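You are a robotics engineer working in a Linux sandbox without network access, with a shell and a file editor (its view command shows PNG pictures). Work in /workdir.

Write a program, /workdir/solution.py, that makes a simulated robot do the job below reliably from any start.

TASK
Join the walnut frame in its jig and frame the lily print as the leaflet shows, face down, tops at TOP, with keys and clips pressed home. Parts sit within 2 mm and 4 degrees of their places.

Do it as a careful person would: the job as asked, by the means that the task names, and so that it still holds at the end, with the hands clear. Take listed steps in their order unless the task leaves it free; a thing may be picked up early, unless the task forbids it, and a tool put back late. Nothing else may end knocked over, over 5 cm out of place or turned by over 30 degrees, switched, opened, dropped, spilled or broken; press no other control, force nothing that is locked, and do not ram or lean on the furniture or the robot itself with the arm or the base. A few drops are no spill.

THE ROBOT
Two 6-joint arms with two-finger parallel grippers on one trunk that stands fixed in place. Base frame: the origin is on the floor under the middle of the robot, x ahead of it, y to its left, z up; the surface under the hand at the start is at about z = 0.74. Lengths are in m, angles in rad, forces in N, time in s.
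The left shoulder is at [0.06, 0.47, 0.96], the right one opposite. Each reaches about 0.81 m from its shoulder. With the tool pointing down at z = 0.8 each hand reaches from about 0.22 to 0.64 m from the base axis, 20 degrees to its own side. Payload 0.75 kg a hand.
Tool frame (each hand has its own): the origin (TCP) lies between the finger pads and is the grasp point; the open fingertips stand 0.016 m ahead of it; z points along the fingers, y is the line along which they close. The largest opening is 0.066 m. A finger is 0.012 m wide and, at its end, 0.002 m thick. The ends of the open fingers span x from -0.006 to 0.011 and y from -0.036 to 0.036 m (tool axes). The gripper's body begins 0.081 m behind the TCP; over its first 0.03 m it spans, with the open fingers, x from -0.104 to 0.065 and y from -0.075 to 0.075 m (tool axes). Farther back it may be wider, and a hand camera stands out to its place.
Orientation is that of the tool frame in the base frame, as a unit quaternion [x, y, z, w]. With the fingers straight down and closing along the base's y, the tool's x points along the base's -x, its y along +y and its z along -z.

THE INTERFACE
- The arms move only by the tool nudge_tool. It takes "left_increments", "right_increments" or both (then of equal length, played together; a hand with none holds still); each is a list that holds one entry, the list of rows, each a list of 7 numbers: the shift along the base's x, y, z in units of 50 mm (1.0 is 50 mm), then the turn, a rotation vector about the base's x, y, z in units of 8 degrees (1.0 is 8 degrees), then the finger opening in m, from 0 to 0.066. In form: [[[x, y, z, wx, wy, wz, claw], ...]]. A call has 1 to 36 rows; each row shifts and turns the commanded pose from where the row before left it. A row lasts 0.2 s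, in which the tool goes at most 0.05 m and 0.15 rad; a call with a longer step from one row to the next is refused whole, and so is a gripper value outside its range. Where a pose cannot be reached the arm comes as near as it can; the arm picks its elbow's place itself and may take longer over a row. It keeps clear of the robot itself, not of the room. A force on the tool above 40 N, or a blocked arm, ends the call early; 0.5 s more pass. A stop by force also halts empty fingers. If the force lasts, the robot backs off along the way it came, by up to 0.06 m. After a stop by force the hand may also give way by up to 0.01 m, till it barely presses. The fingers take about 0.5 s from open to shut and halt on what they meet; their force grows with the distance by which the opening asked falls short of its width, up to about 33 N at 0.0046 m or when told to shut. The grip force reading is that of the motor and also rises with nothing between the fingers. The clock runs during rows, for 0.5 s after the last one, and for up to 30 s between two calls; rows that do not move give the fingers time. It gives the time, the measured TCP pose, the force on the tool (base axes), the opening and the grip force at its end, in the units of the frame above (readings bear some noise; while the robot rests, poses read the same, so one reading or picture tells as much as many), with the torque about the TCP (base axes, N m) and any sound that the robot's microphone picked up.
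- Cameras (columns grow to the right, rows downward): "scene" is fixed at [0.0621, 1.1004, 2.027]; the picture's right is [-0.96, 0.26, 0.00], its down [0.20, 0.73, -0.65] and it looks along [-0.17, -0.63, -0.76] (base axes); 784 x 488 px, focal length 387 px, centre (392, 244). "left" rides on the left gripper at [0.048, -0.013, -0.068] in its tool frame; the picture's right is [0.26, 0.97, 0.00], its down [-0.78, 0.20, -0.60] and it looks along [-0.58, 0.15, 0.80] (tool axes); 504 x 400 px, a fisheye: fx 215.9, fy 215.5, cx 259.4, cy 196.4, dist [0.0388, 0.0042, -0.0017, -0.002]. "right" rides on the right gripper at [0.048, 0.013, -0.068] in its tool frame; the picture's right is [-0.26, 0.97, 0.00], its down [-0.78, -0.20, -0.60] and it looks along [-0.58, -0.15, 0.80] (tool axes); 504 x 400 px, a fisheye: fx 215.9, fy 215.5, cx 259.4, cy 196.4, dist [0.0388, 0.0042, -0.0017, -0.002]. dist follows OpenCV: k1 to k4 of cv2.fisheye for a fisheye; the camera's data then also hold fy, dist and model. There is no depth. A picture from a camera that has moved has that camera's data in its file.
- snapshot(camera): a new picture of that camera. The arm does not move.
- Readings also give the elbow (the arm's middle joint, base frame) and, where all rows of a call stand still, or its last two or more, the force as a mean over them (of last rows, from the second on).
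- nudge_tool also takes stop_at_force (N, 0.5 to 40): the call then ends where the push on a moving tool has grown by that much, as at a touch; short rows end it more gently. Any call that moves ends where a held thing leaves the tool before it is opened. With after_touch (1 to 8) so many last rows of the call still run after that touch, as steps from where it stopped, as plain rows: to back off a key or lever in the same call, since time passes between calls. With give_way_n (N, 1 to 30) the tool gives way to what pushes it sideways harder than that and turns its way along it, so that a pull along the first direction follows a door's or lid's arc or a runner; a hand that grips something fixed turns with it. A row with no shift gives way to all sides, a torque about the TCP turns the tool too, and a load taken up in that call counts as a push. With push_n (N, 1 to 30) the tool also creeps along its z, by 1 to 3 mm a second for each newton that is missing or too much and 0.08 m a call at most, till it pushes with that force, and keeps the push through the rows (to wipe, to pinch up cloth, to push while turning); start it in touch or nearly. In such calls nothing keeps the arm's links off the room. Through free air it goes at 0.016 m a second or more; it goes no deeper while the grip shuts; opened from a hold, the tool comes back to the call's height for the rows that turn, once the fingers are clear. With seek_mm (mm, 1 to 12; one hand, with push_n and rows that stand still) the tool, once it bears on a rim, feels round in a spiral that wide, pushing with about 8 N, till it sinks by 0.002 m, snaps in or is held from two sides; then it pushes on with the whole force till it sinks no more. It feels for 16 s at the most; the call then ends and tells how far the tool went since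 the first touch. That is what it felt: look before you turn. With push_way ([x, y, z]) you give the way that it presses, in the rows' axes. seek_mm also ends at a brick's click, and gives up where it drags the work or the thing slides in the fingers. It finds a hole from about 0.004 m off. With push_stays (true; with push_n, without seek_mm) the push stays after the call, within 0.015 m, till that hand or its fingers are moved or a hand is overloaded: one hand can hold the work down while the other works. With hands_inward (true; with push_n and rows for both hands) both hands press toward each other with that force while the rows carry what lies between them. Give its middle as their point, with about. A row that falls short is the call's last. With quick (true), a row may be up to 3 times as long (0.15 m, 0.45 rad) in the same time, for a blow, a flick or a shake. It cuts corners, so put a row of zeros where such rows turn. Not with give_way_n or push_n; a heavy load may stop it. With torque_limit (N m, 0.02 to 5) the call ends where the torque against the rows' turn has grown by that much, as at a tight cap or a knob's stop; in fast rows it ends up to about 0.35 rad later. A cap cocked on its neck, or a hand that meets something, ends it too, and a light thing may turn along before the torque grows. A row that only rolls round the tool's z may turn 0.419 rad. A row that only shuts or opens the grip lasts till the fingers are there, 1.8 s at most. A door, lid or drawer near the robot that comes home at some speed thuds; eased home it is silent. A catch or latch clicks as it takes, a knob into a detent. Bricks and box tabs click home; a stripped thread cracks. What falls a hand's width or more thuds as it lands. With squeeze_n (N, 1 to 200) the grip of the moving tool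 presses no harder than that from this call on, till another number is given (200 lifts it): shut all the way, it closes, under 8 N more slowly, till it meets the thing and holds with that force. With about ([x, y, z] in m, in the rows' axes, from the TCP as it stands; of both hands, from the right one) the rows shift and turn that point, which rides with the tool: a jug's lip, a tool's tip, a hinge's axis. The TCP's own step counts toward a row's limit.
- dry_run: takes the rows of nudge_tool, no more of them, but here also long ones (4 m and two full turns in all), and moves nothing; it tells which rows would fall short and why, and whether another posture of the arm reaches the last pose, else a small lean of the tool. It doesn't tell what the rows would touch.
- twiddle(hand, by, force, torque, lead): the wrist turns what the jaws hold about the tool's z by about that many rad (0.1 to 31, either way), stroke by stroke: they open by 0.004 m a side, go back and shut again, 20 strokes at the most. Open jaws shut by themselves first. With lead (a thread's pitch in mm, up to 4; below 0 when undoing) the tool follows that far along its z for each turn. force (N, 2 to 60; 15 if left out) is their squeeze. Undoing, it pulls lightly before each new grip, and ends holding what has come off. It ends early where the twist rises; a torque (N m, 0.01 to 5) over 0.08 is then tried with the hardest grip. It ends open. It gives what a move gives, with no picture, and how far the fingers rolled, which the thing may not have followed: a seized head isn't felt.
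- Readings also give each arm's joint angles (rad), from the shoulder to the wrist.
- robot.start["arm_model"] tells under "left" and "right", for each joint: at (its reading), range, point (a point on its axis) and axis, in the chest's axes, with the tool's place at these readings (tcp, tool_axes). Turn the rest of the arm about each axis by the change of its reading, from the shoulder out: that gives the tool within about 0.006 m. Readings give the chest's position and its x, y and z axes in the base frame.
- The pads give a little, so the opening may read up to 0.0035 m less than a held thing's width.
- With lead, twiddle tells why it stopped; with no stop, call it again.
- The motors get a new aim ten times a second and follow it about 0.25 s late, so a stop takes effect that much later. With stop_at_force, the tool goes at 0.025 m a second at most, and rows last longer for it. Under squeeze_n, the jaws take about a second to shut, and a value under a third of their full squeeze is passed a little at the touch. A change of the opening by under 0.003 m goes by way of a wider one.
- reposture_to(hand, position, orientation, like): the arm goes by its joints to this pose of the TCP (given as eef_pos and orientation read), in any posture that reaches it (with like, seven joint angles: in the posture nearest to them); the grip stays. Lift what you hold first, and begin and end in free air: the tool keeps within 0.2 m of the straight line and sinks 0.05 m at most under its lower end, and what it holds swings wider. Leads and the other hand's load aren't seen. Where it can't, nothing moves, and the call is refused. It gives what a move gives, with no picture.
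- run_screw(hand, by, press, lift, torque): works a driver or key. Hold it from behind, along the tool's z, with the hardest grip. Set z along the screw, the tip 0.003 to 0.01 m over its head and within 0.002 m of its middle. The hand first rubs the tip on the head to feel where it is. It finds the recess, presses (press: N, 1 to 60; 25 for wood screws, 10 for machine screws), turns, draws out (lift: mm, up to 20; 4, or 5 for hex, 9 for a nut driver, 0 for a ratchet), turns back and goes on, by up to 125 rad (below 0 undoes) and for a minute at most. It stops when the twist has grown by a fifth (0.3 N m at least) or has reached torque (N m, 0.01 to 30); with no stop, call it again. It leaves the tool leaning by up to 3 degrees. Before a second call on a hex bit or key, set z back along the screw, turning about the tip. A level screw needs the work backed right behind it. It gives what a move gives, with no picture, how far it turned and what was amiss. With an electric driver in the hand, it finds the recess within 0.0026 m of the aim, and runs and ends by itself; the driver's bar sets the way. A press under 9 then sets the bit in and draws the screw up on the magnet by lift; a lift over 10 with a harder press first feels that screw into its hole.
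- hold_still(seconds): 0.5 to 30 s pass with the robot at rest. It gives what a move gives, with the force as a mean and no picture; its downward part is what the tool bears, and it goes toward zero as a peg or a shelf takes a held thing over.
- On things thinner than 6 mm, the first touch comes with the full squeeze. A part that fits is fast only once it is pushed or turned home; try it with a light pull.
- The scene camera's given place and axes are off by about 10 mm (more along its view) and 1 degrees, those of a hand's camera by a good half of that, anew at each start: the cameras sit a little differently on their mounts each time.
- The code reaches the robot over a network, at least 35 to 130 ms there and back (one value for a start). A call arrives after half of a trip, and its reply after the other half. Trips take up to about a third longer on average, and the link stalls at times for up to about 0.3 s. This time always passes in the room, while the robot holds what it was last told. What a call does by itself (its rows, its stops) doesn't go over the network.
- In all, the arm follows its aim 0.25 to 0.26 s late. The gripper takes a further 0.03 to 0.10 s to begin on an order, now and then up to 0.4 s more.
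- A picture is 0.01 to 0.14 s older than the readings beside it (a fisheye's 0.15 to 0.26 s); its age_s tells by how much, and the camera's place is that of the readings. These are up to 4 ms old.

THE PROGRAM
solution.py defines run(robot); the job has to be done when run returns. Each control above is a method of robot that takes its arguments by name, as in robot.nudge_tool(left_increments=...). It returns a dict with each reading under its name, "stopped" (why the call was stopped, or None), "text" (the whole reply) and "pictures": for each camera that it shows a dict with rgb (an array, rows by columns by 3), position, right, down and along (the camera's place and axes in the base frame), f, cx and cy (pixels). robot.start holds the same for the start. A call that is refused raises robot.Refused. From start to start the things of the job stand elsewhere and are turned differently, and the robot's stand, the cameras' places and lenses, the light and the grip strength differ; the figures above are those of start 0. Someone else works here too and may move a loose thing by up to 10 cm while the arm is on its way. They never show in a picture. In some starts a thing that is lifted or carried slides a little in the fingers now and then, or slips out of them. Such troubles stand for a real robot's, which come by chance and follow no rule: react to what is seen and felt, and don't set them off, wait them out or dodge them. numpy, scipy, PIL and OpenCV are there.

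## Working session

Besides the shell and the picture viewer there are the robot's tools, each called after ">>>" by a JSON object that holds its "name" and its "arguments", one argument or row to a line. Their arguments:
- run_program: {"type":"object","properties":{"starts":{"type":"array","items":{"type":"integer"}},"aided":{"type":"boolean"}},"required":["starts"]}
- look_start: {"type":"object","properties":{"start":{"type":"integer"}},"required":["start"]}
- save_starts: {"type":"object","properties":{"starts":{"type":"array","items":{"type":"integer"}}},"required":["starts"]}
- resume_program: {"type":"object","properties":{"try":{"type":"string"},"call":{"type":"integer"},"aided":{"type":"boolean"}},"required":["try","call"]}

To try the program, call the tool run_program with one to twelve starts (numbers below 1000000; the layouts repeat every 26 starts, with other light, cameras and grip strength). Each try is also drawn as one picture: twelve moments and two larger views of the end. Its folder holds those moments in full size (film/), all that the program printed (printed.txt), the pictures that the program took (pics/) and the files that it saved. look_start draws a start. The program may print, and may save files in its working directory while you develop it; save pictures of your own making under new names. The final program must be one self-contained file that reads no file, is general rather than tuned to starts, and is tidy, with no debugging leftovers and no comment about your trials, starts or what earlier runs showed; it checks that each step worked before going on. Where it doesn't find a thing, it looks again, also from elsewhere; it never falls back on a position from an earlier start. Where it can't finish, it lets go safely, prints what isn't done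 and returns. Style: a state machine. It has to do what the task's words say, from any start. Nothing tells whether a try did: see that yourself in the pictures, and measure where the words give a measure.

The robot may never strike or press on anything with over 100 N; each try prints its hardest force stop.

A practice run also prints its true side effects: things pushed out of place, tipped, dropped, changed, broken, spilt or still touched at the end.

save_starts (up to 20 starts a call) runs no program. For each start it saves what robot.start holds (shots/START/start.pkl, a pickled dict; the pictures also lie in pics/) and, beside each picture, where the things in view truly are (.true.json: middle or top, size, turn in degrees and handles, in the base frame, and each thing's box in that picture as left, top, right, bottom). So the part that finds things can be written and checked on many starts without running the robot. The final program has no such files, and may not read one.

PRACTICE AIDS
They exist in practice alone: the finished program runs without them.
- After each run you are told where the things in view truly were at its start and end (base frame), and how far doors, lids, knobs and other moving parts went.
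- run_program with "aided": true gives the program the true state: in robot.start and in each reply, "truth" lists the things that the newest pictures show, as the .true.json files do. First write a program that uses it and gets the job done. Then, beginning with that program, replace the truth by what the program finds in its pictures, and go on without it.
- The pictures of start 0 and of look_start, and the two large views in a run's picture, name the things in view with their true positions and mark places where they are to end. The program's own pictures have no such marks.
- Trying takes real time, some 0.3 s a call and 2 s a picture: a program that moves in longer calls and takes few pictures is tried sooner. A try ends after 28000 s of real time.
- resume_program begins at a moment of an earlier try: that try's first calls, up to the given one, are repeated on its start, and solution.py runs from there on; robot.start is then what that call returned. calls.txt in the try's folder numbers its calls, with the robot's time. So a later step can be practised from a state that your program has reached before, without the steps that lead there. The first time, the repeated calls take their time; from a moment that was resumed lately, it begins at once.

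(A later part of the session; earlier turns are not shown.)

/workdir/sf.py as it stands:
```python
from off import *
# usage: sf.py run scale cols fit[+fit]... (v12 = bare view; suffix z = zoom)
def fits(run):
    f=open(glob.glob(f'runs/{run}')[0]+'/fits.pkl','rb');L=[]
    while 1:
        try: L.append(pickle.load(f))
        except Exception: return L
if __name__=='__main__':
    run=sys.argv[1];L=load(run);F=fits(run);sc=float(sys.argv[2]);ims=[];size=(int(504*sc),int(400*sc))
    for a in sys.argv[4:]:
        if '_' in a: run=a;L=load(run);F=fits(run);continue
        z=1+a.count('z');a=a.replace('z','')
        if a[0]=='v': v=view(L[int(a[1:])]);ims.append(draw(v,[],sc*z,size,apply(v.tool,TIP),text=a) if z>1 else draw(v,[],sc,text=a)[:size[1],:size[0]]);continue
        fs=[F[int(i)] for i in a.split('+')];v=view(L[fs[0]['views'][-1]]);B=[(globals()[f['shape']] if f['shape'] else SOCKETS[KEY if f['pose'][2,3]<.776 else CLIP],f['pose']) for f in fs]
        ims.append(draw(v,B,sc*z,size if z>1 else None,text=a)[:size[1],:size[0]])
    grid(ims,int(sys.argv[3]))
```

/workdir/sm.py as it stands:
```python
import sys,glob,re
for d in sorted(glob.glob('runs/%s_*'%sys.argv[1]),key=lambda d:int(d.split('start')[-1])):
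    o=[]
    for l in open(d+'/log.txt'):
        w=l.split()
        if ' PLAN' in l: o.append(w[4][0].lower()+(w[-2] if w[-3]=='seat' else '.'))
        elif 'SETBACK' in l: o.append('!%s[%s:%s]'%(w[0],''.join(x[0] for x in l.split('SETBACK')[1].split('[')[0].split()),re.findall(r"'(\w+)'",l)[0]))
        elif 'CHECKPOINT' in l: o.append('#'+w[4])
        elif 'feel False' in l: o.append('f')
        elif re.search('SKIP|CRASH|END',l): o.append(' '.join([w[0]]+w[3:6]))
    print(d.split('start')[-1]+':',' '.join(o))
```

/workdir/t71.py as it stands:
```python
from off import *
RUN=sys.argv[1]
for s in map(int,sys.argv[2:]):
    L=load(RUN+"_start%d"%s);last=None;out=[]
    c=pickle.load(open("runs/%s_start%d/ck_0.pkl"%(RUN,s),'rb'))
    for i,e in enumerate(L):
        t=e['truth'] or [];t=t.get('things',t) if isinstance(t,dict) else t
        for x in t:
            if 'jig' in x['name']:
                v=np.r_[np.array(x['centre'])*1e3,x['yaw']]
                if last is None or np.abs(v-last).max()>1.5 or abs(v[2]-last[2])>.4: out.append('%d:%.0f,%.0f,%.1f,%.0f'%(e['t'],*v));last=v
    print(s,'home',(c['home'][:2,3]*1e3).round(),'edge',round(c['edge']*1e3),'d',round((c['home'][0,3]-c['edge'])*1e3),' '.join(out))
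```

>>> {"name": "run_program", "arguments": {
  "starts": [82,60,61,62,67,64,69,85,71,80,70,76],
  "aided": true
}}

```text
start 82: the program ran to its end; ended at 1451 s after 823 calls; force stops 0; side effects: none; picture: runs/038_start82/film.png
truly, at the start (base frame, m): mitred rail middle [0.495, -0.241, 0.763], turned 0.0 degrees; mitred rail middle [0.501, -0.309, 0.763], turned -178.0 degrees; mitred rail middle [0.553, -0.499, 0.752], turned 13.0 degrees; mitred rail middle [0.57, -0.394, 0.763], turned 162.0 degrees; acrylic pane middle [0.497, 0.299, 0.831], turned -90.0 degrees; lily pond print middle [0.56, 0.299, 0.831], turned -90.0 degrees; hardboard back middle [0.626, 0.299, 0.831], turned -90.0 degrees; dovetail key middle [0.362, 0.42, 0.748], turned 24.0 degrees; retaining clip middle [0.37, 0.38, 0.758], turned 57.0 degrees; dovetail key middle [0.314, 0.345, 0.748], turned -143.0 degrees; retaining clip middle [0.428, 0.324, 0.761], turned -90.0 degrees; dovetail key middle [0.315, 0.247, 0.748], turned 153.0 degrees; retaining clip middle [0.428, 0.274, 0.761], turned -90.0 degrees; dovetail key middle [0.358, 0.193, 0.759], turned -115.0 degrees; retaining clip middle [0.481, 0.158, 0.745], turned 137.0 degrees; squaring jig middle [0.5, -0.016, 0.755], turned -90.0 degrees
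truly, at the end (base frame, m): mitred rail middle [0.496, -0.139, 0.769], turned 0.0 degrees; mitred rail middle [0.587, -0.049, 0.769], turned 90.0 degrees; mitred rail middle [0.406, -0.047, 0.769], turned -90.0 degrees; mitred rail middle [0.497, 0.042, 0.769], turned 180.0 degrees; hardboard back middle [0.496, -0.049, 0.78], turned -90.0 degrees; dovetail key middle [0.587, -0.14, 0.773], turned 0.0 degrees; retaining clip middle [0.582, -0.049, 0.783], turned 89.0 degrees; dovetail key middle [0.405, 0.044, 0.773], turned 179.0 degrees; retaining clip middle [0.497, 0.037, 0.783], turned 179.0 degrees; dovetail key middle [0.404, -0.139, 0.773], turned 90.0 degrees; retaining clip middle [0.411, -0.047, 0.783], turned -90.0 degrees; dovetail key middle [0.588, 0.042, 0.773], turned 89.0 degrees; retaining clip middle [0.495, -0.134, 0.783], turned 1.0 degrees; sheet board middle [0.495, 0.299, 0.756], turned -90.0 degrees; moulding board middle [0.495, -0.331, 0.745], turned -90.0 degrees

start 60: the program ran to its end; ended at 1422 s after 810 calls; force stops 0; side effects: none; picture: runs/038_start60/film.png
truly, at the start (base frame, m): mitred rail middle [0.505, -0.294, 0.763], turned 166.0 degrees; mitred rail middle [0.579, -0.363, 0.763], turned -10.0 degrees; mitred rail middle [0.602, -0.438, 0.763], turned -11.0 degrees; mitred rail middle [0.512, -0.534, 0.758], turned -178.0 degrees; acrylic pane middle [0.547, 0.249, 0.831], turned -90.0 degrees; lily pond print middle [0.61, 0.249, 0.831], turned -90.0 degrees; hardboard back middle [0.676, 0.249, 0.831], turned -90.0 degrees; dovetail key middle [0.346, 0.327, 0.748], turned -163.0 degrees; retaining clip middle [0.438, 0.315, 0.758], turned -150.0 degrees; dovetail key middle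 [0.351, 0.288, 0.748], turned 104.0 degrees; retaining clip middle [0.478, 0.274, 0.761], turned -90.0 degrees; dovetail key middle [0.358, 0.249, 0.748], turned -105.0 degrees; retaining clip middle [0.478, 0.224, 0.761], turned -90.0 degrees; dovetail key middle [0.348, 0.125, 0.748], turned 23.0 degrees; retaining clip middle [0.516, 0.156, 0.758], turned -51.0 degrees; sheet board middle [0.545, 0.249, 0.756], turned -90.0 degrees
truly, at the end (base frame, m): mitred rail middle [0.544, -0.157, 0.769], turned -2.0 degrees; mitred rail middle [0.55, 0.024, 0.769], turned 178.0 degrees; mitred rail middle [0.456, -0.064, 0.769], turned -92.0 degrees; mitred rail middle [0.637, -0.07, 0.769], turned 88.0 degrees; lily pond print middle [0.546, -0.066, 0.776], turned -92.0 degrees; hardboard back middle [0.546, -0.067, 0.78], turned -92.0 degrees; dovetail key middle [0.458, 0.028, 0.773], turned 178.0 degrees; dovetail key middle [0.341, 0.286, 0.748], turned 122.0 degrees; retaining clip middle [0.461, -0.064, 0.783], turned -94.0 degrees; dovetail key middle [0.344, 0.25, 0.748], turned -134.0 degrees; retaining clip middle [0.544, -0.152, 0.783], turned -1.0 degrees; retaining clip middle [0.632, -0.069, 0.783], turned 88.0 degrees; moulding board middle [0.574, -0.392, 0.745], turned -100.0 degrees; sheet board middle [0.506, 0.251, 0.756], turned -88.0 degrees

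start 61: the program ran to its end; ended at 1435 s after 795 calls; force stops 0; side effects: none; picture: runs/038_start61/film.png
truly, at the start (base frame, m): mitred rail middle [0.514, -0.247, 0.757], turned 175.0 degrees; mitred rail middle [0.489, -0.355, 0.763], turned -8.0 degrees; mitred rail middle [0.48, -0.414, 0.763], turned -8.0 degrees; mitred rail middle [0.48, -0.576, 0.757], turned -142.0 degrees; acrylic pane middle [0.497, 0.249, 0.831], turned -90.0 degrees; lily pond print middle [0.56, 0.249, 0.831], turned -90.0 degrees; hardboard back middle [0.626, 0.249, 0.831], turned -90.0 degrees; dovetail key middle [0.345, 0.351, 0.759], turned 109.0 degrees; retaining clip middle [0.443, 0.366, 0.753], turned 51.0 degrees; dovetail key middle [0.367, 0.305, 0.759], turned 111.0 degrees; retaining clip middle [0.455, 0.268, 0.761], turned 57.0 degrees; dovetail key middle [0.319, 0.247, 0.748], turned 139.0 degrees; retaining clip middle [0.456, 0.19, 0.761], turned 125.0 degrees; dovetail key middle [0.306, 0.141, 0.748], turned -159.0 degrees; retaining clip middle [0.41, 0.134, 0.753], turned 166.0 degrees; sheet board middle [0.495, 0.249, 0.756], turned -90.0 degrees
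truly, at the end (base frame, m): mitred rail middle [0.501, 0.02, 0.769], turned 177.0 degrees; mitred rail middle [0.587, -0.075, 0.769], turned 87.0 degrees; mitred rail middle [0.407, -0.066, 0.769], turned -93.0 degrees; mitred rail middle [0.493, -0.161, 0.769], turned -3.0 degrees; lily pond print middle [0.496, -0.07, 0.776], turned -93.0 degrees; hardboard back middle [0.496, -0.071, 0.78], turned -93.0 degrees; dovetail key middle [0.41, 0.025, 0.773], turned 177.0 degrees; retaining clip middle [0.411, -0.066, 0.783], turned -91.0 degrees; dovetail key middle [0.401, -0.158, 0.773], turned 87.0 degrees; retaining clip middle [0.501, 0.015, 0.783], turned 178.0 degrees; dovetail key middle [0.584, -0.167, 0.773], turned 177.0 degrees; retaining clip middle [0.493, -0.156, 0.783], turned -3.0 degrees; dovetail key middle [0.593, 0.016, 0.773], turned -93.0 degrees; retaining clip middle [0.582, -0.075, 0.783], turned 88.0 degrees; moulding board middle [0.485, -0.384, 0.745], turned -98.0 degrees; sheet board middle [0.495, 0.249, 0.756], turned -90.0 degrees

start 62: the program ran to its end; ended at 1609 s after 852 calls; force stops 0; side effects: none; picture: runs/038_start62/film.png
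truly, at the start (base frame, m): mitred rail middle [0.59, -0.265, 0.763], turned -3.0 degrees; mitred rail middle [0.538, -0.354, 0.763], turned 1.0 degrees; mitred rail middle [0.539, -0.414, 0.763], turned 1.0 degrees; mitred rail middle [0.547, -0.543, 0.758], turned 148.0 degrees; acrylic pane middle [0.497, 0.249, 0.831], turned -90.0 degrees; lily pond print middle [0.56, 0.249, 0.831], turned -90.0 degrees; hardboard back middle [0.626, 0.249, 0.831], turned -90.0 degrees; dovetail key middle [0.38, 0.382, 0.746], turned -16.0 degrees; retaining clip middle [0.446, 0.31, 0.761], turned 120.0 degrees; dovetail key middle [0.306, 0.294, 0.748], turned -92.0 degrees; retaining clip middle [0.428, 0.274, 0.761], turned -90.0 degrees; dovetail key middle [0.365, 0.249, 0.759], turned -46.0 degrees; retaining clip middle [0.463, 0.266, 0.758], turned 3.0 degrees; dovetail key middle [0.383, 0.121, 0.748], turned -52.0 degrees; retaining clip middle [0.417, 0.119, 0.745], turned -163.0 degrees; squaring jig middle [0.5, -0.066, 0.755], turned -90.0 degrees
truly, at the end (base frame, m): mitred rail middle [0.588, -0.078, 0.769], turned 88.0 degrees; mitred rail middle [0.5, 0.016, 0.769], turned 178.0 degrees; mitred rail middle [0.407, -0.071, 0.769], turned -92.0 degrees; mitred rail middle [0.494, -0.165, 0.769], turned -2.0 degrees; hardboard back middle [0.497, -0.074, 0.78], turned -92.0 degrees; dovetail key middle [0.585, -0.17, 0.773], turned -2.0 degrees; retaining clip middle [0.5, 0.011, 0.783], turned 178.0 degrees; dovetail key middle [0.402, -0.162, 0.773], turned 87.0 degrees; retaining clip middle [0.583, -0.078, 0.783], turned 90.0 degrees; dovetail key middle [0.409, 0.021, 0.773], turned 178.0 degrees; retaining clip middle [0.412, -0.071, 0.783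], turned -92.0 degrees; dovetail key middle [0.592, 0.013, 0.773], turned 87.0 degrees; retaining clip middle [0.494, -0.16, 0.783], turned -2.0 degrees; moulding board middle [0.538, -0.384, 0.745], turned -89.0 degrees; sheet board middle [0.495, 0.249, 0.756], turned -90.0 degrees

start 67: the program ran to its end; ended at 1404 s after 758 calls; force stops 0; side effects: none; picture: runs/038_start67/film.png
truly, at the start (base frame, m): mitred rail middle [0.51, -0.279, 0.763], turned 6.0 degrees; mitred rail middle [0.516, -0.339, 0.763], turned 6.0 degrees; mitred rail middle [0.523, -0.399, 0.763], turned 6.0 degrees; mitred rail middle [0.528, -0.54, 0.759], turned -103.0 degrees; acrylic pane middle [0.497, 0.249, 0.831], turned -90.0 degrees; lily pond print middle [0.56, 0.249, 0.831], turned -90.0 degrees; hardboard back middle [0.626, 0.249, 0.831], turned -90.0 degrees; dovetail key middle [0.315, 0.369, 0.748], turned 104.0 degrees; retaining clip middle [0.406, 0.425, 0.745], turned -93.0 degrees; dovetail key middle [0.315, 0.262, 0.748], turned 84.0 degrees; retaining clip middle [0.428, 0.274, 0.761], turned -90.0 degrees; dovetail key middle [0.37, 0.224, 0.759], turned -45.0 degrees; retaining clip middle [0.428, 0.224, 0.761], turned -90.0 degrees; dovetail key middle [0.364, 0.163, 0.759], turned 142.0 degrees; retaining clip middle [0.466, 0.186, 0.758], turned -90.0 degrees; squaring jig middle [0.5, -0.066, 0.755], turned -90.0 degrees
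truly, at the end (base frame, m): mitred rail middle [0.588, -0.073, 0.769], turned 88.0 degrees; mitred rail middle [0.495, -0.16, 0.769], turned -2.0 degrees; mitred rail middle [0.501, 0.021, 0.769], turned 178.0 degrees; mitred rail middle [0.407, -0.067, 0.769], turned -92.0 degrees; hardboard back middle [0.497, -0.07, 0.78], turned -92.0 degrees; dovetail key middle [0.409, 0.025, 0.773], turned 179.0 degrees; retaining clip middle [0.583, -0.073, 0.783], turned 90.0 degrees; dovetail key middle [0.586, -0.164, 0.773], turned -2.0 degrees; retaining clip middle [0.5, 0.016, 0.783], turned 178.0 degrees; dovetail key middle [0.403, -0.158, 0.773], turned -92.0 degrees; retaining clip middle [0.412, -0.067, 0.783], turned -92.0 degrees; dovetail key middle [0.592, 0.019, 0.773], turned -92.0 degrees; retaining clip middle [0.495, -0.155, 0.783], turned -2.0 degrees; moulding board middle [0.519, -0.369, 0.745], turned -84.0 degrees; sheet board middle [0.495, 0.249, 0.756], turned -90.0 degrees

start 64: the program ran to its end; ended at 1798 s after 991 calls; force stops 0; side effects: none; picture: runs/038_start64/film.png
truly, at the start (base frame, m): mitred rail middle [0.555, -0.312, 0.763], turned -5.0 degrees; mitred rail middle [0.549, -0.372, 0.763], turned -5.0 degrees; mitred rail middle [0.543, -0.431, 0.763], turned -5.0 degrees; mitred rail middle [0.606, -0.563, 0.759], turned -150.0 degrees; acrylic pane middle [0.497, 0.199, 0.831], turned -90.0 degrees; lily pond print middle [0.56, 0.199, 0.831], turned -90.0 degrees; hardboard back middle [0.626, 0.199, 0.831], turned -90.0 degrees; dovetail key middle [0.304, 0.308, 0.748], turned -151.0 degrees; retaining clip middle [0.41, 0.326, 0.745], turned -87.0 degrees; dovetail key middle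 [0.315, 0.237, 0.748], turned -134.0 degrees; retaining clip middle [0.428, 0.224, 0.761], turned -90.0 degrees; dovetail key middle [0.308, 0.159, 0.748], turned -159.0 degrees; retaining clip middle [0.428, 0.174, 0.761], turned -90.0 degrees; dovetail key middle [0.347, 0.141, 0.759], turned 99.0 degrees; retaining clip middle [0.375, 0.049, 0.745], turned 22.0 degrees; squaring jig middle [0.5, -0.116, 0.755], turned -90.0 degrees
truly, at the end (base frame, m): mitred rail middle [0.586, -0.122, 0.769], turned 87.0 degrees; mitred rail middle [0.5, -0.026, 0.769], turned 177.0 degrees; mitred rail middle [0.405, -0.111, 0.769], turned -93.0 degrees; mitred rail middle [0.49, -0.207, 0.769], turned -3.0 degrees; hardboard back middle [0.494, -0.117, 0.78], turned -93.0 degrees; dovetail key middle [0.409, -0.02, 0.773], turned -2.0 degrees; retaining clip middle [0.41, -0.112, 0.783], turned -94.0 degrees; dovetail key middle [0.399, -0.203, 0.773], turned 87.0 degrees; retaining clip middle [0.581, -0.122, 0.783], turned 87.0 degrees; dovetail key middle [0.581, -0.213, 0.773], turned 177.0 degrees; retaining clip middle [0.5, -0.031, 0.783], turned 178.0 degrees; dovetail key middle [0.592, -0.031, 0.773], turned -93.0 degrees; retaining clip middle [0.49, -0.202, 0.783], turned -4.0 degrees; moulding board middle [0.546, -0.401, 0.745], turned -95.0 degrees; sheet board middle [0.495, 0.199, 0.756], turned -90.0 degrees

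start 69: the program ran to its end; ended at 1776 s after 984 calls; force stops 0; side effects: none; picture: runs/038_start69/film.png
truly, at the start (base frame, m): mitred rail middle [0.434, -0.499, 0.763], turned -169.0 degrees; mitred rail middle [0.548, -0.276, 0.763], turned -175.0 degrees; mitred rail middle [0.508, -0.425, 0.763], turned 13.0 degrees; mitred rail middle [0.595, -0.523, 0.752], turned 8.0 degrees; acrylic pane middle [0.548, 0.251, 0.831], turned -90.0 degrees; lily pond print middle [0.611, 0.25, 0.831], turned -90.0 degrees; hardboard back middle [0.677, 0.25, 0.831], turned -90.0 degrees; dovetail key middle [0.439, 0.36, 0.759], turned -88.0 degrees; retaining clip middle [0.48, 0.326, 0.761], turned -90.0 degrees; dovetail key middle [0.399, 0.277, 0.759], turned 64.0 degrees; retaining clip middle [0.512, 0.286, 0.758], turned 150.0 degrees; dovetail key middle [0.421, 0.227, 0.759], turned -45.0 degrees; retaining clip middle [0.443, 0.243, 0.756], turned 20.0 degrees; dovetail key middle [0.344, 0.152, 0.748], turned 0.0 degrees; retaining clip middle [0.515, 0.115, 0.747], turned -9.0 degrees; sheet board middle [0.546, 0.251, 0.756], turned -90.0 degrees
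truly, at the end (base frame, m): mitred rail middle [0.542, -0.161, 0.769], turned -3.0 degrees; mitred rail middle [0.636, -0.075, 0.769], turned 88.0 degrees; mitred rail middle [0.549, 0.019, 0.769], turned 178.0 degrees; mitred rail middle [0.455, -0.067, 0.769], turned -92.0 degrees; lily pond print middle [0.545, -0.071, 0.776], turned -92.0 degrees; hardboard back middle [0.545, -0.072, 0.78], turned -92.0 degrees; dovetail key middle [0.45, -0.159, 0.773], turned 88.0 degrees; retaining clip middle [0.549, 0.014, 0.783], turned 178.0 degrees; retaining clip middle [0.542, -0.157, 0.783], turned -3.0 degrees; dovetail key middle [0.633, -0.166, 0.773], turned -2.0 degrees; retaining clip middle [0.46, -0.067, 0.783], turned -92.0 degrees; dovetail key middle [0.641, 0.016, 0.773], turned 87.0 degrees; retaining clip middle [0.631, -0.075, 0.783], turned 88.0 degrees; moulding board middle [0.502, -0.396, 0.745], turned -77.0 degrees; sheet board middle [0.508, 0.253, 0.756], turned -90.0 degrees

start 85: the program ran to its end; ended at 1400 s after 785 calls; force stops 0; side effects: none; picture: runs/038_start85/film.png
truly, at the start (base frame, m): mitred rail middle [0.545, -0.291, 0.763], turned 0.0 degrees; mitred rail middle [0.565, -0.231, 0.752], turned -1.0 degrees; mitred rail middle [0.539, -0.556, 0.752], turned 12.0 degrees; mitred rail middle [0.493, -0.407, 0.763], turned -10.0 degrees; acrylic pane middle [0.547, 0.249, 0.831], turned -90.0 degrees; lily pond print middle [0.61, 0.249, 0.831], turned -90.0 degrees; hardboard back middle [0.676, 0.249, 0.831], turned -90.0 degrees; dovetail key middle [0.346, 0.36, 0.748], turned -178.0 degrees; retaining clip middle [0.43, 0.416, 0.747], turned 96.0 degrees; dovetail key middle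 [0.362, 0.26, 0.748], turned -162.0 degrees; retaining clip middle [0.517, 0.299, 0.758], turned -128.0 degrees; dovetail key middle [0.409, 0.244, 0.759], turned -155.0 degrees; retaining clip middle [0.478, 0.224, 0.761], turned -90.0 degrees; dovetail key middle [0.42, 0.174, 0.759], turned -45.0 degrees; retaining clip middle [0.478, 0.174, 0.761], turned -90.0 degrees; squaring jig middle [0.55, -0.066, 0.755], turned -90.0 degrees
truly, at the end (base frame, m): mitred rail middle [0.543, -0.157, 0.769], turned -3.0 degrees; mitred rail middle [0.638, -0.071, 0.769], turned 87.0 degrees; mitred rail middle [0.457, -0.063, 0.769], turned -93.0 degrees; mitred rail middle [0.551, 0.023, 0.769], turned 177.0 degrees; hardboard back middle [0.547, -0.068, 0.78], turned -93.0 degrees; dovetail key middle [0.452, -0.154, 0.773], turned 88.0 degrees; retaining clip middle [0.633, -0.071, 0.783], turned 87.0 degrees; dovetail key middle [0.46, 0.028, 0.773], turned 178.0 degrees; retaining clip middle [0.462, -0.063, 0.783], turned -95.0 degrees; dovetail key middle [0.643, 0.02, 0.773], turned 87.0 degrees; retaining clip middle [0.543, -0.152, 0.783], turned -3.0 degrees; moulding board middle [0.545, -0.381, 0.745], turned -90.0 degrees; sheet board middle [0.505, 0.251, 0.756], turned -89.0 degrees

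start 71: the program ran to its end; ended at 1592 s after 887 calls; force stops 0; side effects: none; picture: runs/038_start71/film.png
truly, at the start (base frame, m): mitred rail middle [0.548, -0.323, 0.763], turned -4.0 degrees; mitred rail middle [0.532, -0.585, 0.752], turned 174.0 degrees; mitred rail middle [0.54, -0.443, 0.763], turned -4.0 degrees; mitred rail middle [0.536, -0.503, 0.763], turned -4.0 degrees; acrylic pane middle [0.547, 0.199, 0.831], turned -90.0 degrees; lily pond print middle [0.61, 0.199, 0.831], turned -90.0 degrees; hardboard back middle [0.676, 0.199, 0.831], turned -90.0 degrees; dovetail key middle [0.377, 0.346, 0.748], turned 49.0 degrees; retaining clip middle [0.478, 0.274, 0.761], turned -90.0 degrees; dovetail key middle [0.367, 0.241, 0.746], turned -76.0 degrees; retaining clip middle [0.507, 0.208, 0.761], turned 88.0 degrees; dovetail key middle [0.397, 0.192, 0.759], turned 155.0 degrees; retaining clip middle [0.478, 0.174, 0.761], turned -90.0 degrees; dovetail key middle [0.444, 0.107, 0.759], turned -30.0 degrees; retaining clip middle [0.516, 0.096, 0.756], turned 139.0 degrees; squaring jig middle [0.55, -0.116, 0.755], turned -90.0 degrees
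truly, at the end (base frame, m): mitred rail middle [0.543, -0.207, 0.769], turned -1.0 degrees; mitred rail middle [0.455, -0.114, 0.769], turned -91.0 degrees; mitred rail middle [0.636, -0.118, 0.769], turned 89.0 degrees; mitred rail middle [0.547, -0.026, 0.769], turned 179.0 degrees; lily pond print middle [0.544, -0.116, 0.776], turned -91.0 degrees; hardboard back middle [0.544, -0.116, 0.78], turned -91.0 degrees; dovetail key middle [0.455, -0.023, 0.773], turned 179.0 degrees; retaining clip middle [0.547, -0.031, 0.783], turned 179.0 degrees; dovetail key middle [0.452, -0.206, 0.773], turned 89.0 degrees; retaining clip middle [0.46, -0.114, 0.783], turned -91.0 degrees; dovetail key middle [0.638, -0.027, 0.773], turned -90.0 degrees; retaining clip middle [0.631, -0.118, 0.783], turned 89.0 degrees; retaining clip middle [0.543, -0.202, 0.783], turned -2.0 degrees; moulding board middle [0.542, -0.413, 0.745], turned -94.0 degrees; sheet board middle [0.509, 0.203, 0.756], turned -90.0 degrees

start 80: the program ran to its end; ended at 1657 s after 878 calls; force stops 0; side effects: none; picture: runs/038_start80/film.png
truly, at the start (base frame, m): mitred rail middle [0.526, -0.292, 0.763], turned 162.0 degrees; mitred rail middle [0.536, -0.372, 0.763], turned -3.0 degrees; mitred rail middle [0.534, -0.432, 0.763], turned -3.0 degrees; mitred rail middle [0.554, -0.543, 0.758], turned -172.0 degrees; acrylic pane middle [0.554, 0.256, 0.831], turned -92.0 degrees; lily pond print middle [0.617, 0.254, 0.831], turned -92.0 degrees; hardboard back middle [0.684, 0.252, 0.831], turned -92.0 degrees; dovetail key middle [0.344, 0.373, 0.748], turned 148.0 degrees; retaining clip middle [0.504, 0.38, 0.747], turned -141.0 degrees; dovetail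 key middle [0.375, 0.286, 0.746], turned -83.0 degrees; retaining clip middle [0.487, 0.283, 0.761], turned -92.0 degrees; dovetail key middle [0.375, 0.224, 0.746], turned 81.0 degrees; retaining clip middle [0.485, 0.233, 0.761], turned -92.0 degrees; dovetail key middle [0.428, 0.151, 0.759], turned 99.0 degrees; retaining clip middle [0.514, 0.194, 0.761], turned 42.0 degrees; squaring jig middle [0.55, -0.066, 0.755], turned -90.0 degrees
truly, at the end (base frame, m): mitred rail middle [0.55, 0.022, 0.769], turned 178.0 degrees; mitred rail middle [0.637, -0.073, 0.769], turned 88.0 degrees; mitred rail middle [0.456, -0.065, 0.769], turned -92.0 degrees; mitred rail middle [0.543, -0.159, 0.769], turned -3.0 degrees; lily pond print middle [0.546, -0.068, 0.776], turned -92.0 degrees; hardboard back middle [0.546, -0.069, 0.78], turned -92.0 degrees; dovetail key middle [0.459, 0.027, 0.773], turned -3.0 degrees; dovetail key middle [0.451, -0.156, 0.773], turned 88.0 degrees; retaining clip middle [0.461, -0.065, 0.783], turned -94.0 degrees; dovetail key middle [0.642, 0.019, 0.773], turned -93.0 degrees; retaining clip middle [0.551, 0.017, 0.783], turned -180.0 degrees; retaining clip middle [0.632, -0.073, 0.783], turned 88.0 degrees; moulding board middle [0.535, -0.402, 0.745], turned -93.0 degrees; sheet board middle [0.526, 0.261, 0.756], turned -88.0 degrees

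start 70: the program ran to its end; ended at 1924 s after 1034 calls; force stops 0; side effects: none; picture: runs/038_start70/film.png
truly, at the start (base frame, m): mitred rail middle [0.498, -0.26, 0.763], turned 5.0 degrees; mitred rail middle [0.503, -0.319, 0.763], turned 5.0 degrees; mitred rail middle [0.508, -0.379, 0.763], turned 5.0 degrees; mitred rail middle [0.536, -0.516, 0.76], turned -78.0 degrees; acrylic pane middle [0.508, 0.255, 0.831], turned -89.0 degrees; lily pond print middle [0.572, 0.256, 0.831], turned -89.0 degrees; hardboard back middle [0.638, 0.257, 0.831], turned -89.0 degrees; dovetail key middle [0.29, 0.308, 0.748], turned -120.0 degrees; retaining clip middle [0.435, 0.368, 0.753], turned 10.0 degrees; dovetail key middle [0.328, 0.275, 0.746], turned -151.0 degrees; retaining clip middle [0.44, 0.279, 0.761], turned -89.0 degrees; dovetail key middle [0.318, 0.193, 0.748], turned 26.0 degrees; retaining clip middle [0.486, 0.184, 0.756], turned 160.0 degrees; dovetail key middle [0.389, 0.097, 0.748], turned -95.0 degrees; retaining clip middle [0.423, 0.11, 0.745], turned 12.0 degrees; squaring jig middle [0.5, -0.066, 0.755], turned -90.0 degrees
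truly, at the end (base frame, m): mitred rail middle [0.588, -0.073, 0.769], turned 87.0 degrees; mitred rail middle [0.492, -0.158, 0.769], turned -3.0 degrees; mitred rail middle [0.502, 0.022, 0.769], turned 177.0 degrees; mitred rail middle [0.407, -0.063, 0.769], turned -93.0 degrees; hardboard back middle [0.497, -0.068, 0.78], turned -93.0 degrees; dovetail key middle [0.411, 0.028, 0.773], turned -3.0 degrees; retaining clip middle [0.412, -0.063, 0.783], turned -93.0 degrees; dovetail key middle [0.401, -0.154, 0.773], turned -93.0 degrees; retaining clip middle [0.502, 0.017, 0.783], turned 177.0 degrees; dovetail key middle [0.584, -0.164, 0.773], turned -3.0 degrees; retaining clip middle [0.583, -0.072, 0.783], turned 87.0 degrees; dovetail key middle [0.594, 0.019, 0.773], turned -93.0 degrees; retaining clip middle [0.493, -0.153, 0.783], turned -3.0 degrees; moulding board middle [0.506, -0.349, 0.745], turned -85.0 degrees; sheet board middle [0.507, 0.255, 0.756], turned -89.0 degrees

start 76: the program ran to its end; ended at 1602 s after 849 calls; force stops 0; side effects: none; picture: runs/038_start76/film.png
truly, at the start (base frame, m): mitred rail middle [0.654, -0.198, 0.758], turned -3.0 degrees; mitred rail middle [0.545, -0.301, 0.763], turned 0.0 degrees; mitred rail middle [0.545, -0.361, 0.763], turned 0.0 degrees; mitred rail middle [0.512, -0.505, 0.759], turned 115.0 degrees; acrylic pane middle [0.547, 0.299, 0.831], turned -90.0 degrees; lily pond print middle [0.61, 0.299, 0.831], turned -90.0 degrees; hardboard back middle [0.676, 0.299, 0.831], turned -90.0 degrees; dovetail key middle [0.366, 0.386, 0.748], turned -28.0 degrees; retaining clip middle [0.494, 0.446, 0.749], turned -178.0 degrees; dovetail key middle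 [0.42, 0.324, 0.759], turned -45.0 degrees; retaining clip middle [0.507, 0.315, 0.761], turned 63.0 degrees; dovetail key middle [0.433, 0.243, 0.759], turned 177.0 degrees; retaining clip middle [0.516, 0.268, 0.758], turned -18.0 degrees; dovetail key middle [0.449, 0.161, 0.748], turned -107.0 degrees; retaining clip middle [0.483, 0.196, 0.761], turned -8.0 degrees; sheet board middle [0.545, 0.299, 0.756], turned -90.0 degrees
truly, at the end (base frame, m): mitred rail middle [0.542, -0.13, 0.769], turned -3.0 degrees; mitred rail middle [0.637, -0.043, 0.769], turned 88.0 degrees; mitred rail middle [0.456, -0.035, 0.769], turned -93.0 degrees; mitred rail middle [0.55, 0.051, 0.769], turned 178.0 degrees; hardboard back middle [0.546, -0.04, 0.78], turned -93.0 degrees; dovetail key middle [0.451, -0.127, 0.773], turned -92.0 degrees; retaining clip middle [0.543, -0.125, 0.783], turned -3.0 degrees; dovetail key middle [0.459, 0.056, 0.773], turned 177.0 degrees; retaining clip middle [0.55, 0.046, 0.783], turned 178.0 degrees; dovetail key middle [0.642, 0.048, 0.773], turned -92.0 degrees; retaining clip middle [0.631, -0.043, 0.783], turned 87.0 degrees; retaining clip middle [0.461, -0.035, 0.783], turned -92.0 degrees; sheet board middle [0.507, 0.301, 0.756], turned -89.0 degrees; moulding board middle [0.545, -0.331, 0.745], turned -90.0 degrees
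```

```bash
cd /workdir && python3 sm.py 038
```

```text
60: #0 r0 #1 r. r1 r1 #2 r2 #3 r3 #4 k4 !446[apinh:secure] #n1 !463[tinwtthoap:fetch] #n2 !478[tinwtthoap:fetch] !492[apinh:secure] #n3 !524[tinwtthoap:fetch] !539[apinwiw:study] !553[apinh:secure] #n4 !565[tinwtthoap:fetch] #n5 !581[tinwtthoap:fetch] !595[apinh:secure] !609[apinwiw:study] !622[apinh:secure] #n6 !654[tinwtthoap:fetch] !669[apinwiw:study] !682[apinh:secure] !695[apinwiw:study] !709[apinh:secure] #n7 !720[tinwtthoap:fetch] !738[apinwiw:study] !751[apinh:secure] 751 SKIP KEY p8 #5 p9 #6 b10 #7 c12 #8 c11 #9 c. c14 #10 c. c13 #11 1422 END 11
61: #0 r0 #1 r. !212[aphbm:grip] r1 #2 r2 #3 !330[apinwiw:study] r3 #4 k4 #5 k. k7 #6 k. k6 #7 k. k5 #8 p8 #9 p9 #10 b10 #11 c12 #12 c11 #13 c. c14 #14 c. c13 #15 1435 END 15
62: #0 r0 #1 r1 #2 r. !278[tfdncoapae:close_on] r2 #3 r3 #4 k4 #5 k. k7 #6 k. k6 #7 k. k5 #8 p8 #9 p9 #10 b10 #11 c12 #12 c11 #13 c. c. c. c. c14 #14 c. c13 #15 1609 END 15
64: #0 r0 #1 r1 #2 r2 #3 r3 #4 k4 #5 k. k7 #6 k. k6 #7 k5 k. k. k5 #8 p8 #9 p9 #10 b10 #11 c. c11 !1314[apinh:secure] c11 #12 c12 !1406[tfdncoapae:close_on] c14 c14 #13 c12 !1566[apinh:secure] c12 #14 c. c13 #15 1798 END 15
67: #0 r0 #1 r1 #2 r2 #3 r3 #4 k4 #5 k. k7 #6 k. k6 #7 k. k5 #8 p8 #9 p9 #10 b10 #11 c12 #12 c11 #13 c. c14 #14 c. c13 #15 1404 END 15
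69: #0 r0 #1 r1 #2 r. r2 #3 r3 #4 k4 #5 k. k7 #6 k. k6 #7 k. k5 f f #8 p8 #9 p9 #10 b10 #11 c12 #12 c11 #13 c. c. c. c14 f f #14 c. c13 #15 1776 END 15
70: #0 r0 #1 r1 #2 r2 !273[trawsoiw:play] !275[aphsootf:check_hold] r2 #3 r. r. r. r. !541[tfhmsotwtap:close_on] !551[apinwiw:study] r. r. r3 #4 k4 !761[apinh:secure] k7 !791[tfdncoapae:close_on] #n1 !805[tinwtthoap:fetch] #5 !843[apinwiw:study] k. k7 #6 k. k6 #7 k5 k5 !1143[tjinwiw:track_jig] #8 p8 #9 p9 #10 b10 #11 c12 #12 c11 #13 c. c14 #14 c. !1802[apinitfaisb:track_load] c13 #15 1924 END 15
71: #0 r0 #1 r1 #2 r2 #3 r3 !307[aphbm:grip] !317[apinwiw:study] r3 #4 k4 #5 k. k7 #6 k. k6 #7 k. k5 #8 p8 #9 p9 #10 b10 #11 c12 #12 c11 #13 c. c14 !1298[aphstfitf:hover] c14 f #14 c. c13 #15 1592 END 15
76: #0 r0 #1 r. r1 r1 #2 r2 #3 r. r3 #4 k4 #5 k. k7 #6 k. k6 #7 k. k5 #8 p8 #9 p9 #10 b10 #11 c12 #12 c11 #13 c. c14 #14 c. c13 #15 1602 END 15
80: #0 r0 #1 r1 #2 r2 #3 r3 #4 k4 #5 k. k7 #6 k. k6 #7 k. k5 #8 p8 #9 p9 #10 b10 #11 c12 !1123[tfdncoapae:close_on] c12 !1205[apinh:secure] #12 c. c14 #13 !1374[apinwiw:study] c11 !1444[apinh:secure] #n1 !1465[tinwtthoap:fetch] #14 c. c13 #15 1657 END 15
82: #0 r0 #1 r1 #2 r2 #3 r3 #4 k4 #5 k. k7 #6 k. k6 #7 k. k5 #8 p8 #9 p9 #10 b10 !950[tlawsoiw:play] !951[aphsootf:check_hold] b10 #11 c12 #12 c11 #13 c. c14 #14 c. c13 #15 1451 END 15
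85: #0 r0 #1 r1 #2 r2 #3 r3 #4 k4 #5 k. k7 #6 k. k6 #7 k. k5 #8 p8 #9 p9 #10 b10 #11 c12 #12 c11 #13 c. c14 #14 c. c13 #15 1400 END 15
```

```bash
cd /workdir && awk '$1>400 && $1<560' runs/038_start60/log.txt | grep -v CHECKP | cut -c1-150 | head -40; grep -n "KEY_STUBS" -A2 src/b_shape.py; sed -n '/    def overlap/,/^$/p;/    def allow_glare/,/^$/p;/    def tint/,/^$/p' src/c_vision.py
```

```text
 412 c235 v67   f75 small KEY 0.81 322 [2.8 1.9 -3.3|-0.6 -0.1 62.0]
 412 c235 v67     (349.7 323.3 747.1 y62.0 t0.6) 0.92
 412 c235 v67 PLAN KEY (349.7 323.3 747.1 y62.0 t0.6) left cost 1.06 w 18/34 lean 1>0 seat 4 0.1s
 416 c238 v68   f76 <lambda> KEY 0.83 94 [-1.0 0.5 -0.5|0.1 0.3 0.2]
 421 c241 v68   grip 16.7
 427 c245 v69   f77 track_load KEY 0.93 0 [0.6 -0.5 0.2|0.8 0.8 -0.0]
 427 c245 v69   f78 track_jig FRAME 0.54 233 [2.8 -4.3 0.1|-0.0 -0.0 1.3]
 427 c245 v69   f79 track_socket None 0.66 64 [0.8 6.8 0.0|-0.0 0.0 0.1]
 436 c251 v69   feel True 4 [-0.2 0.5 2.1|0.0 0.1 -0.0]
 446 c260 v70   f80 track_jig FRAME 0.38 509 [-2.0 6.1 -0.4|0.0 0.0 -1.2]
 446 c260 v70   f81 track_jig FRAME 0.35 510 [-1.7 6.1 -0.3|0.0 0.0 -1.3]
 446 c260 v70 SETBACK a part is not home ['secure', 'secure', 'w']
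 463 c269 v73   f82 small KEY 0.42 307 [0.8 -6.7 7.9|34.4 30.4 -131.0]
 463 c269 v73     (371.2 26.0 779.6 y-140.7 t36.1) 0.67
 463 c269 v73 NOPLAN KEY (371.2 26.0 779.6 y-140.7 t36.1)
 463 c269 v73 SETBACK there is no way to take hold of a part ['fetch', 'pick', 'run']
 478 c277 v76   f83 small KEY 0.43 291 [-0.5 -0.3 -1.2|132.0 60.9 -73.0]
 478 c277 v76     (370.7 25.7 778.4 y54.2 t124.1) 0.52
 478 c277 v76 NOPLAN KEY (370.7 25.7 778.4 y54.2 t124.1)
 478 c277 v76 SETBACK there is no way to take hold of a part ['fetch', 'pick', 'run']
 490 c285 v79 FOUND KEY [[352, 282, 748], [359, 245, 749], [351, 121, 748], [338, -74, 762]]
 492 c287 v80   f84 track_jig FRAME 0.7 347 [0.5 -1.7 -0.0|-0.0 -0.0 0.0]
 492 c287 v80 SETBACK a part is not home ['secure', 'secure', 'w']
 504 c295 v83   f85 small KEY 0.42 270 [-0.9 -6.0 5.2|3.0 -13.1 44.3]
 504 c295 v83     (369.9 24.9 777.2 y44.8 t13.1) 0.67
 504 c295 v83 NOPLAN KEY (369.9 24.9 777.2 y44.8 t13.1)
 518 c302 v83 TEXT None heard: snap
 518 c302 v83   touch -6.2
 524 c306 v83 SETBACK there is no way to take hold of a part ['fetch', 'pick', 'run']
 539 c314 v86 SETBACK a part is not where it was ['study', 'fetch', 'pick']
 550 c322 v89 FOUND KEY [[352, 282, 748], [359, 245, 749], [351, 121, 748], [384, 29, 777]]
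 553 c324 v90   f86 track_jig FRAME 0.7 334 [0.4 0.4 -0.1|-0.0 -0.0 -0.0]
 553 c324 v90 SETBACK a part is not home ['secure', 'secure', 'w']
195:KEY_STUBS = [Shape([prism(BOW_TIE[BOW_TIE[:, 0] * side >= 0], 8, 8 + proud) for side in (1, -1)], 4, tint="red")
196-             for proud in (0.5, 3, 6, 9, 12)]
197-CLIP = Shape(clip_solids(), 1.2, tint="brass")
    def tint(self, name):
        """How much each pixel looks like the named material, from 0 to 1."""
        if name not in self.tints:
            logs = self.logs - self.arm.cast
            self.tints[name] = TINTS[name](logs[..., 0] - logs[..., 1], logs[..., 1] - logs[..., 2], logs[..., 0])
        return self.tints[name]

    def allow_glare(self, name, point):
        """Counts the white glare around a point as the named material."""
        sight = point - self.camera[:3, 3]
        near = self.rays(self.lens.grid) @ unit(sight) > np.cos(0.02 / norm(sight))
        self.tints[name] = np.maximum(self.tint(name), self.tint("glare") * near)

    def overlap(self, shape, T):
        """How well a small part's silhouette agrees with the patch of its tint, from 0 to 1."""
        cover = self.cover([(shape, T)])
        drawn, seen = cover * self.clear, self.tint(shape.tint) * grown(cover, 12) * self.clear
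        return float(np.minimum(drawn, seen).sum() / (np.maximum(drawn, seen).sum() + 10))

        def tinted(line, _):
            inside, outside = (sample(view.tint(tint), line + side * normals[:, None]) for side in (-1.5, 1.5))
            return 0.05 + 0.25 * inside + np.maximum(inside - outside, 0) * outline[:, None]
```

```bash
cd /workdir && python3 sf.py 038_start60 1.0 3 78 79zz 80 84 86 v90zz; python3 t71.py 038 60
```

```text
60 home [549. -71.] edge 331 d 218 4:550,-66,755.0,-90 174:459,-64,755.0,-92 1418:547,-67,755.0,-92
```

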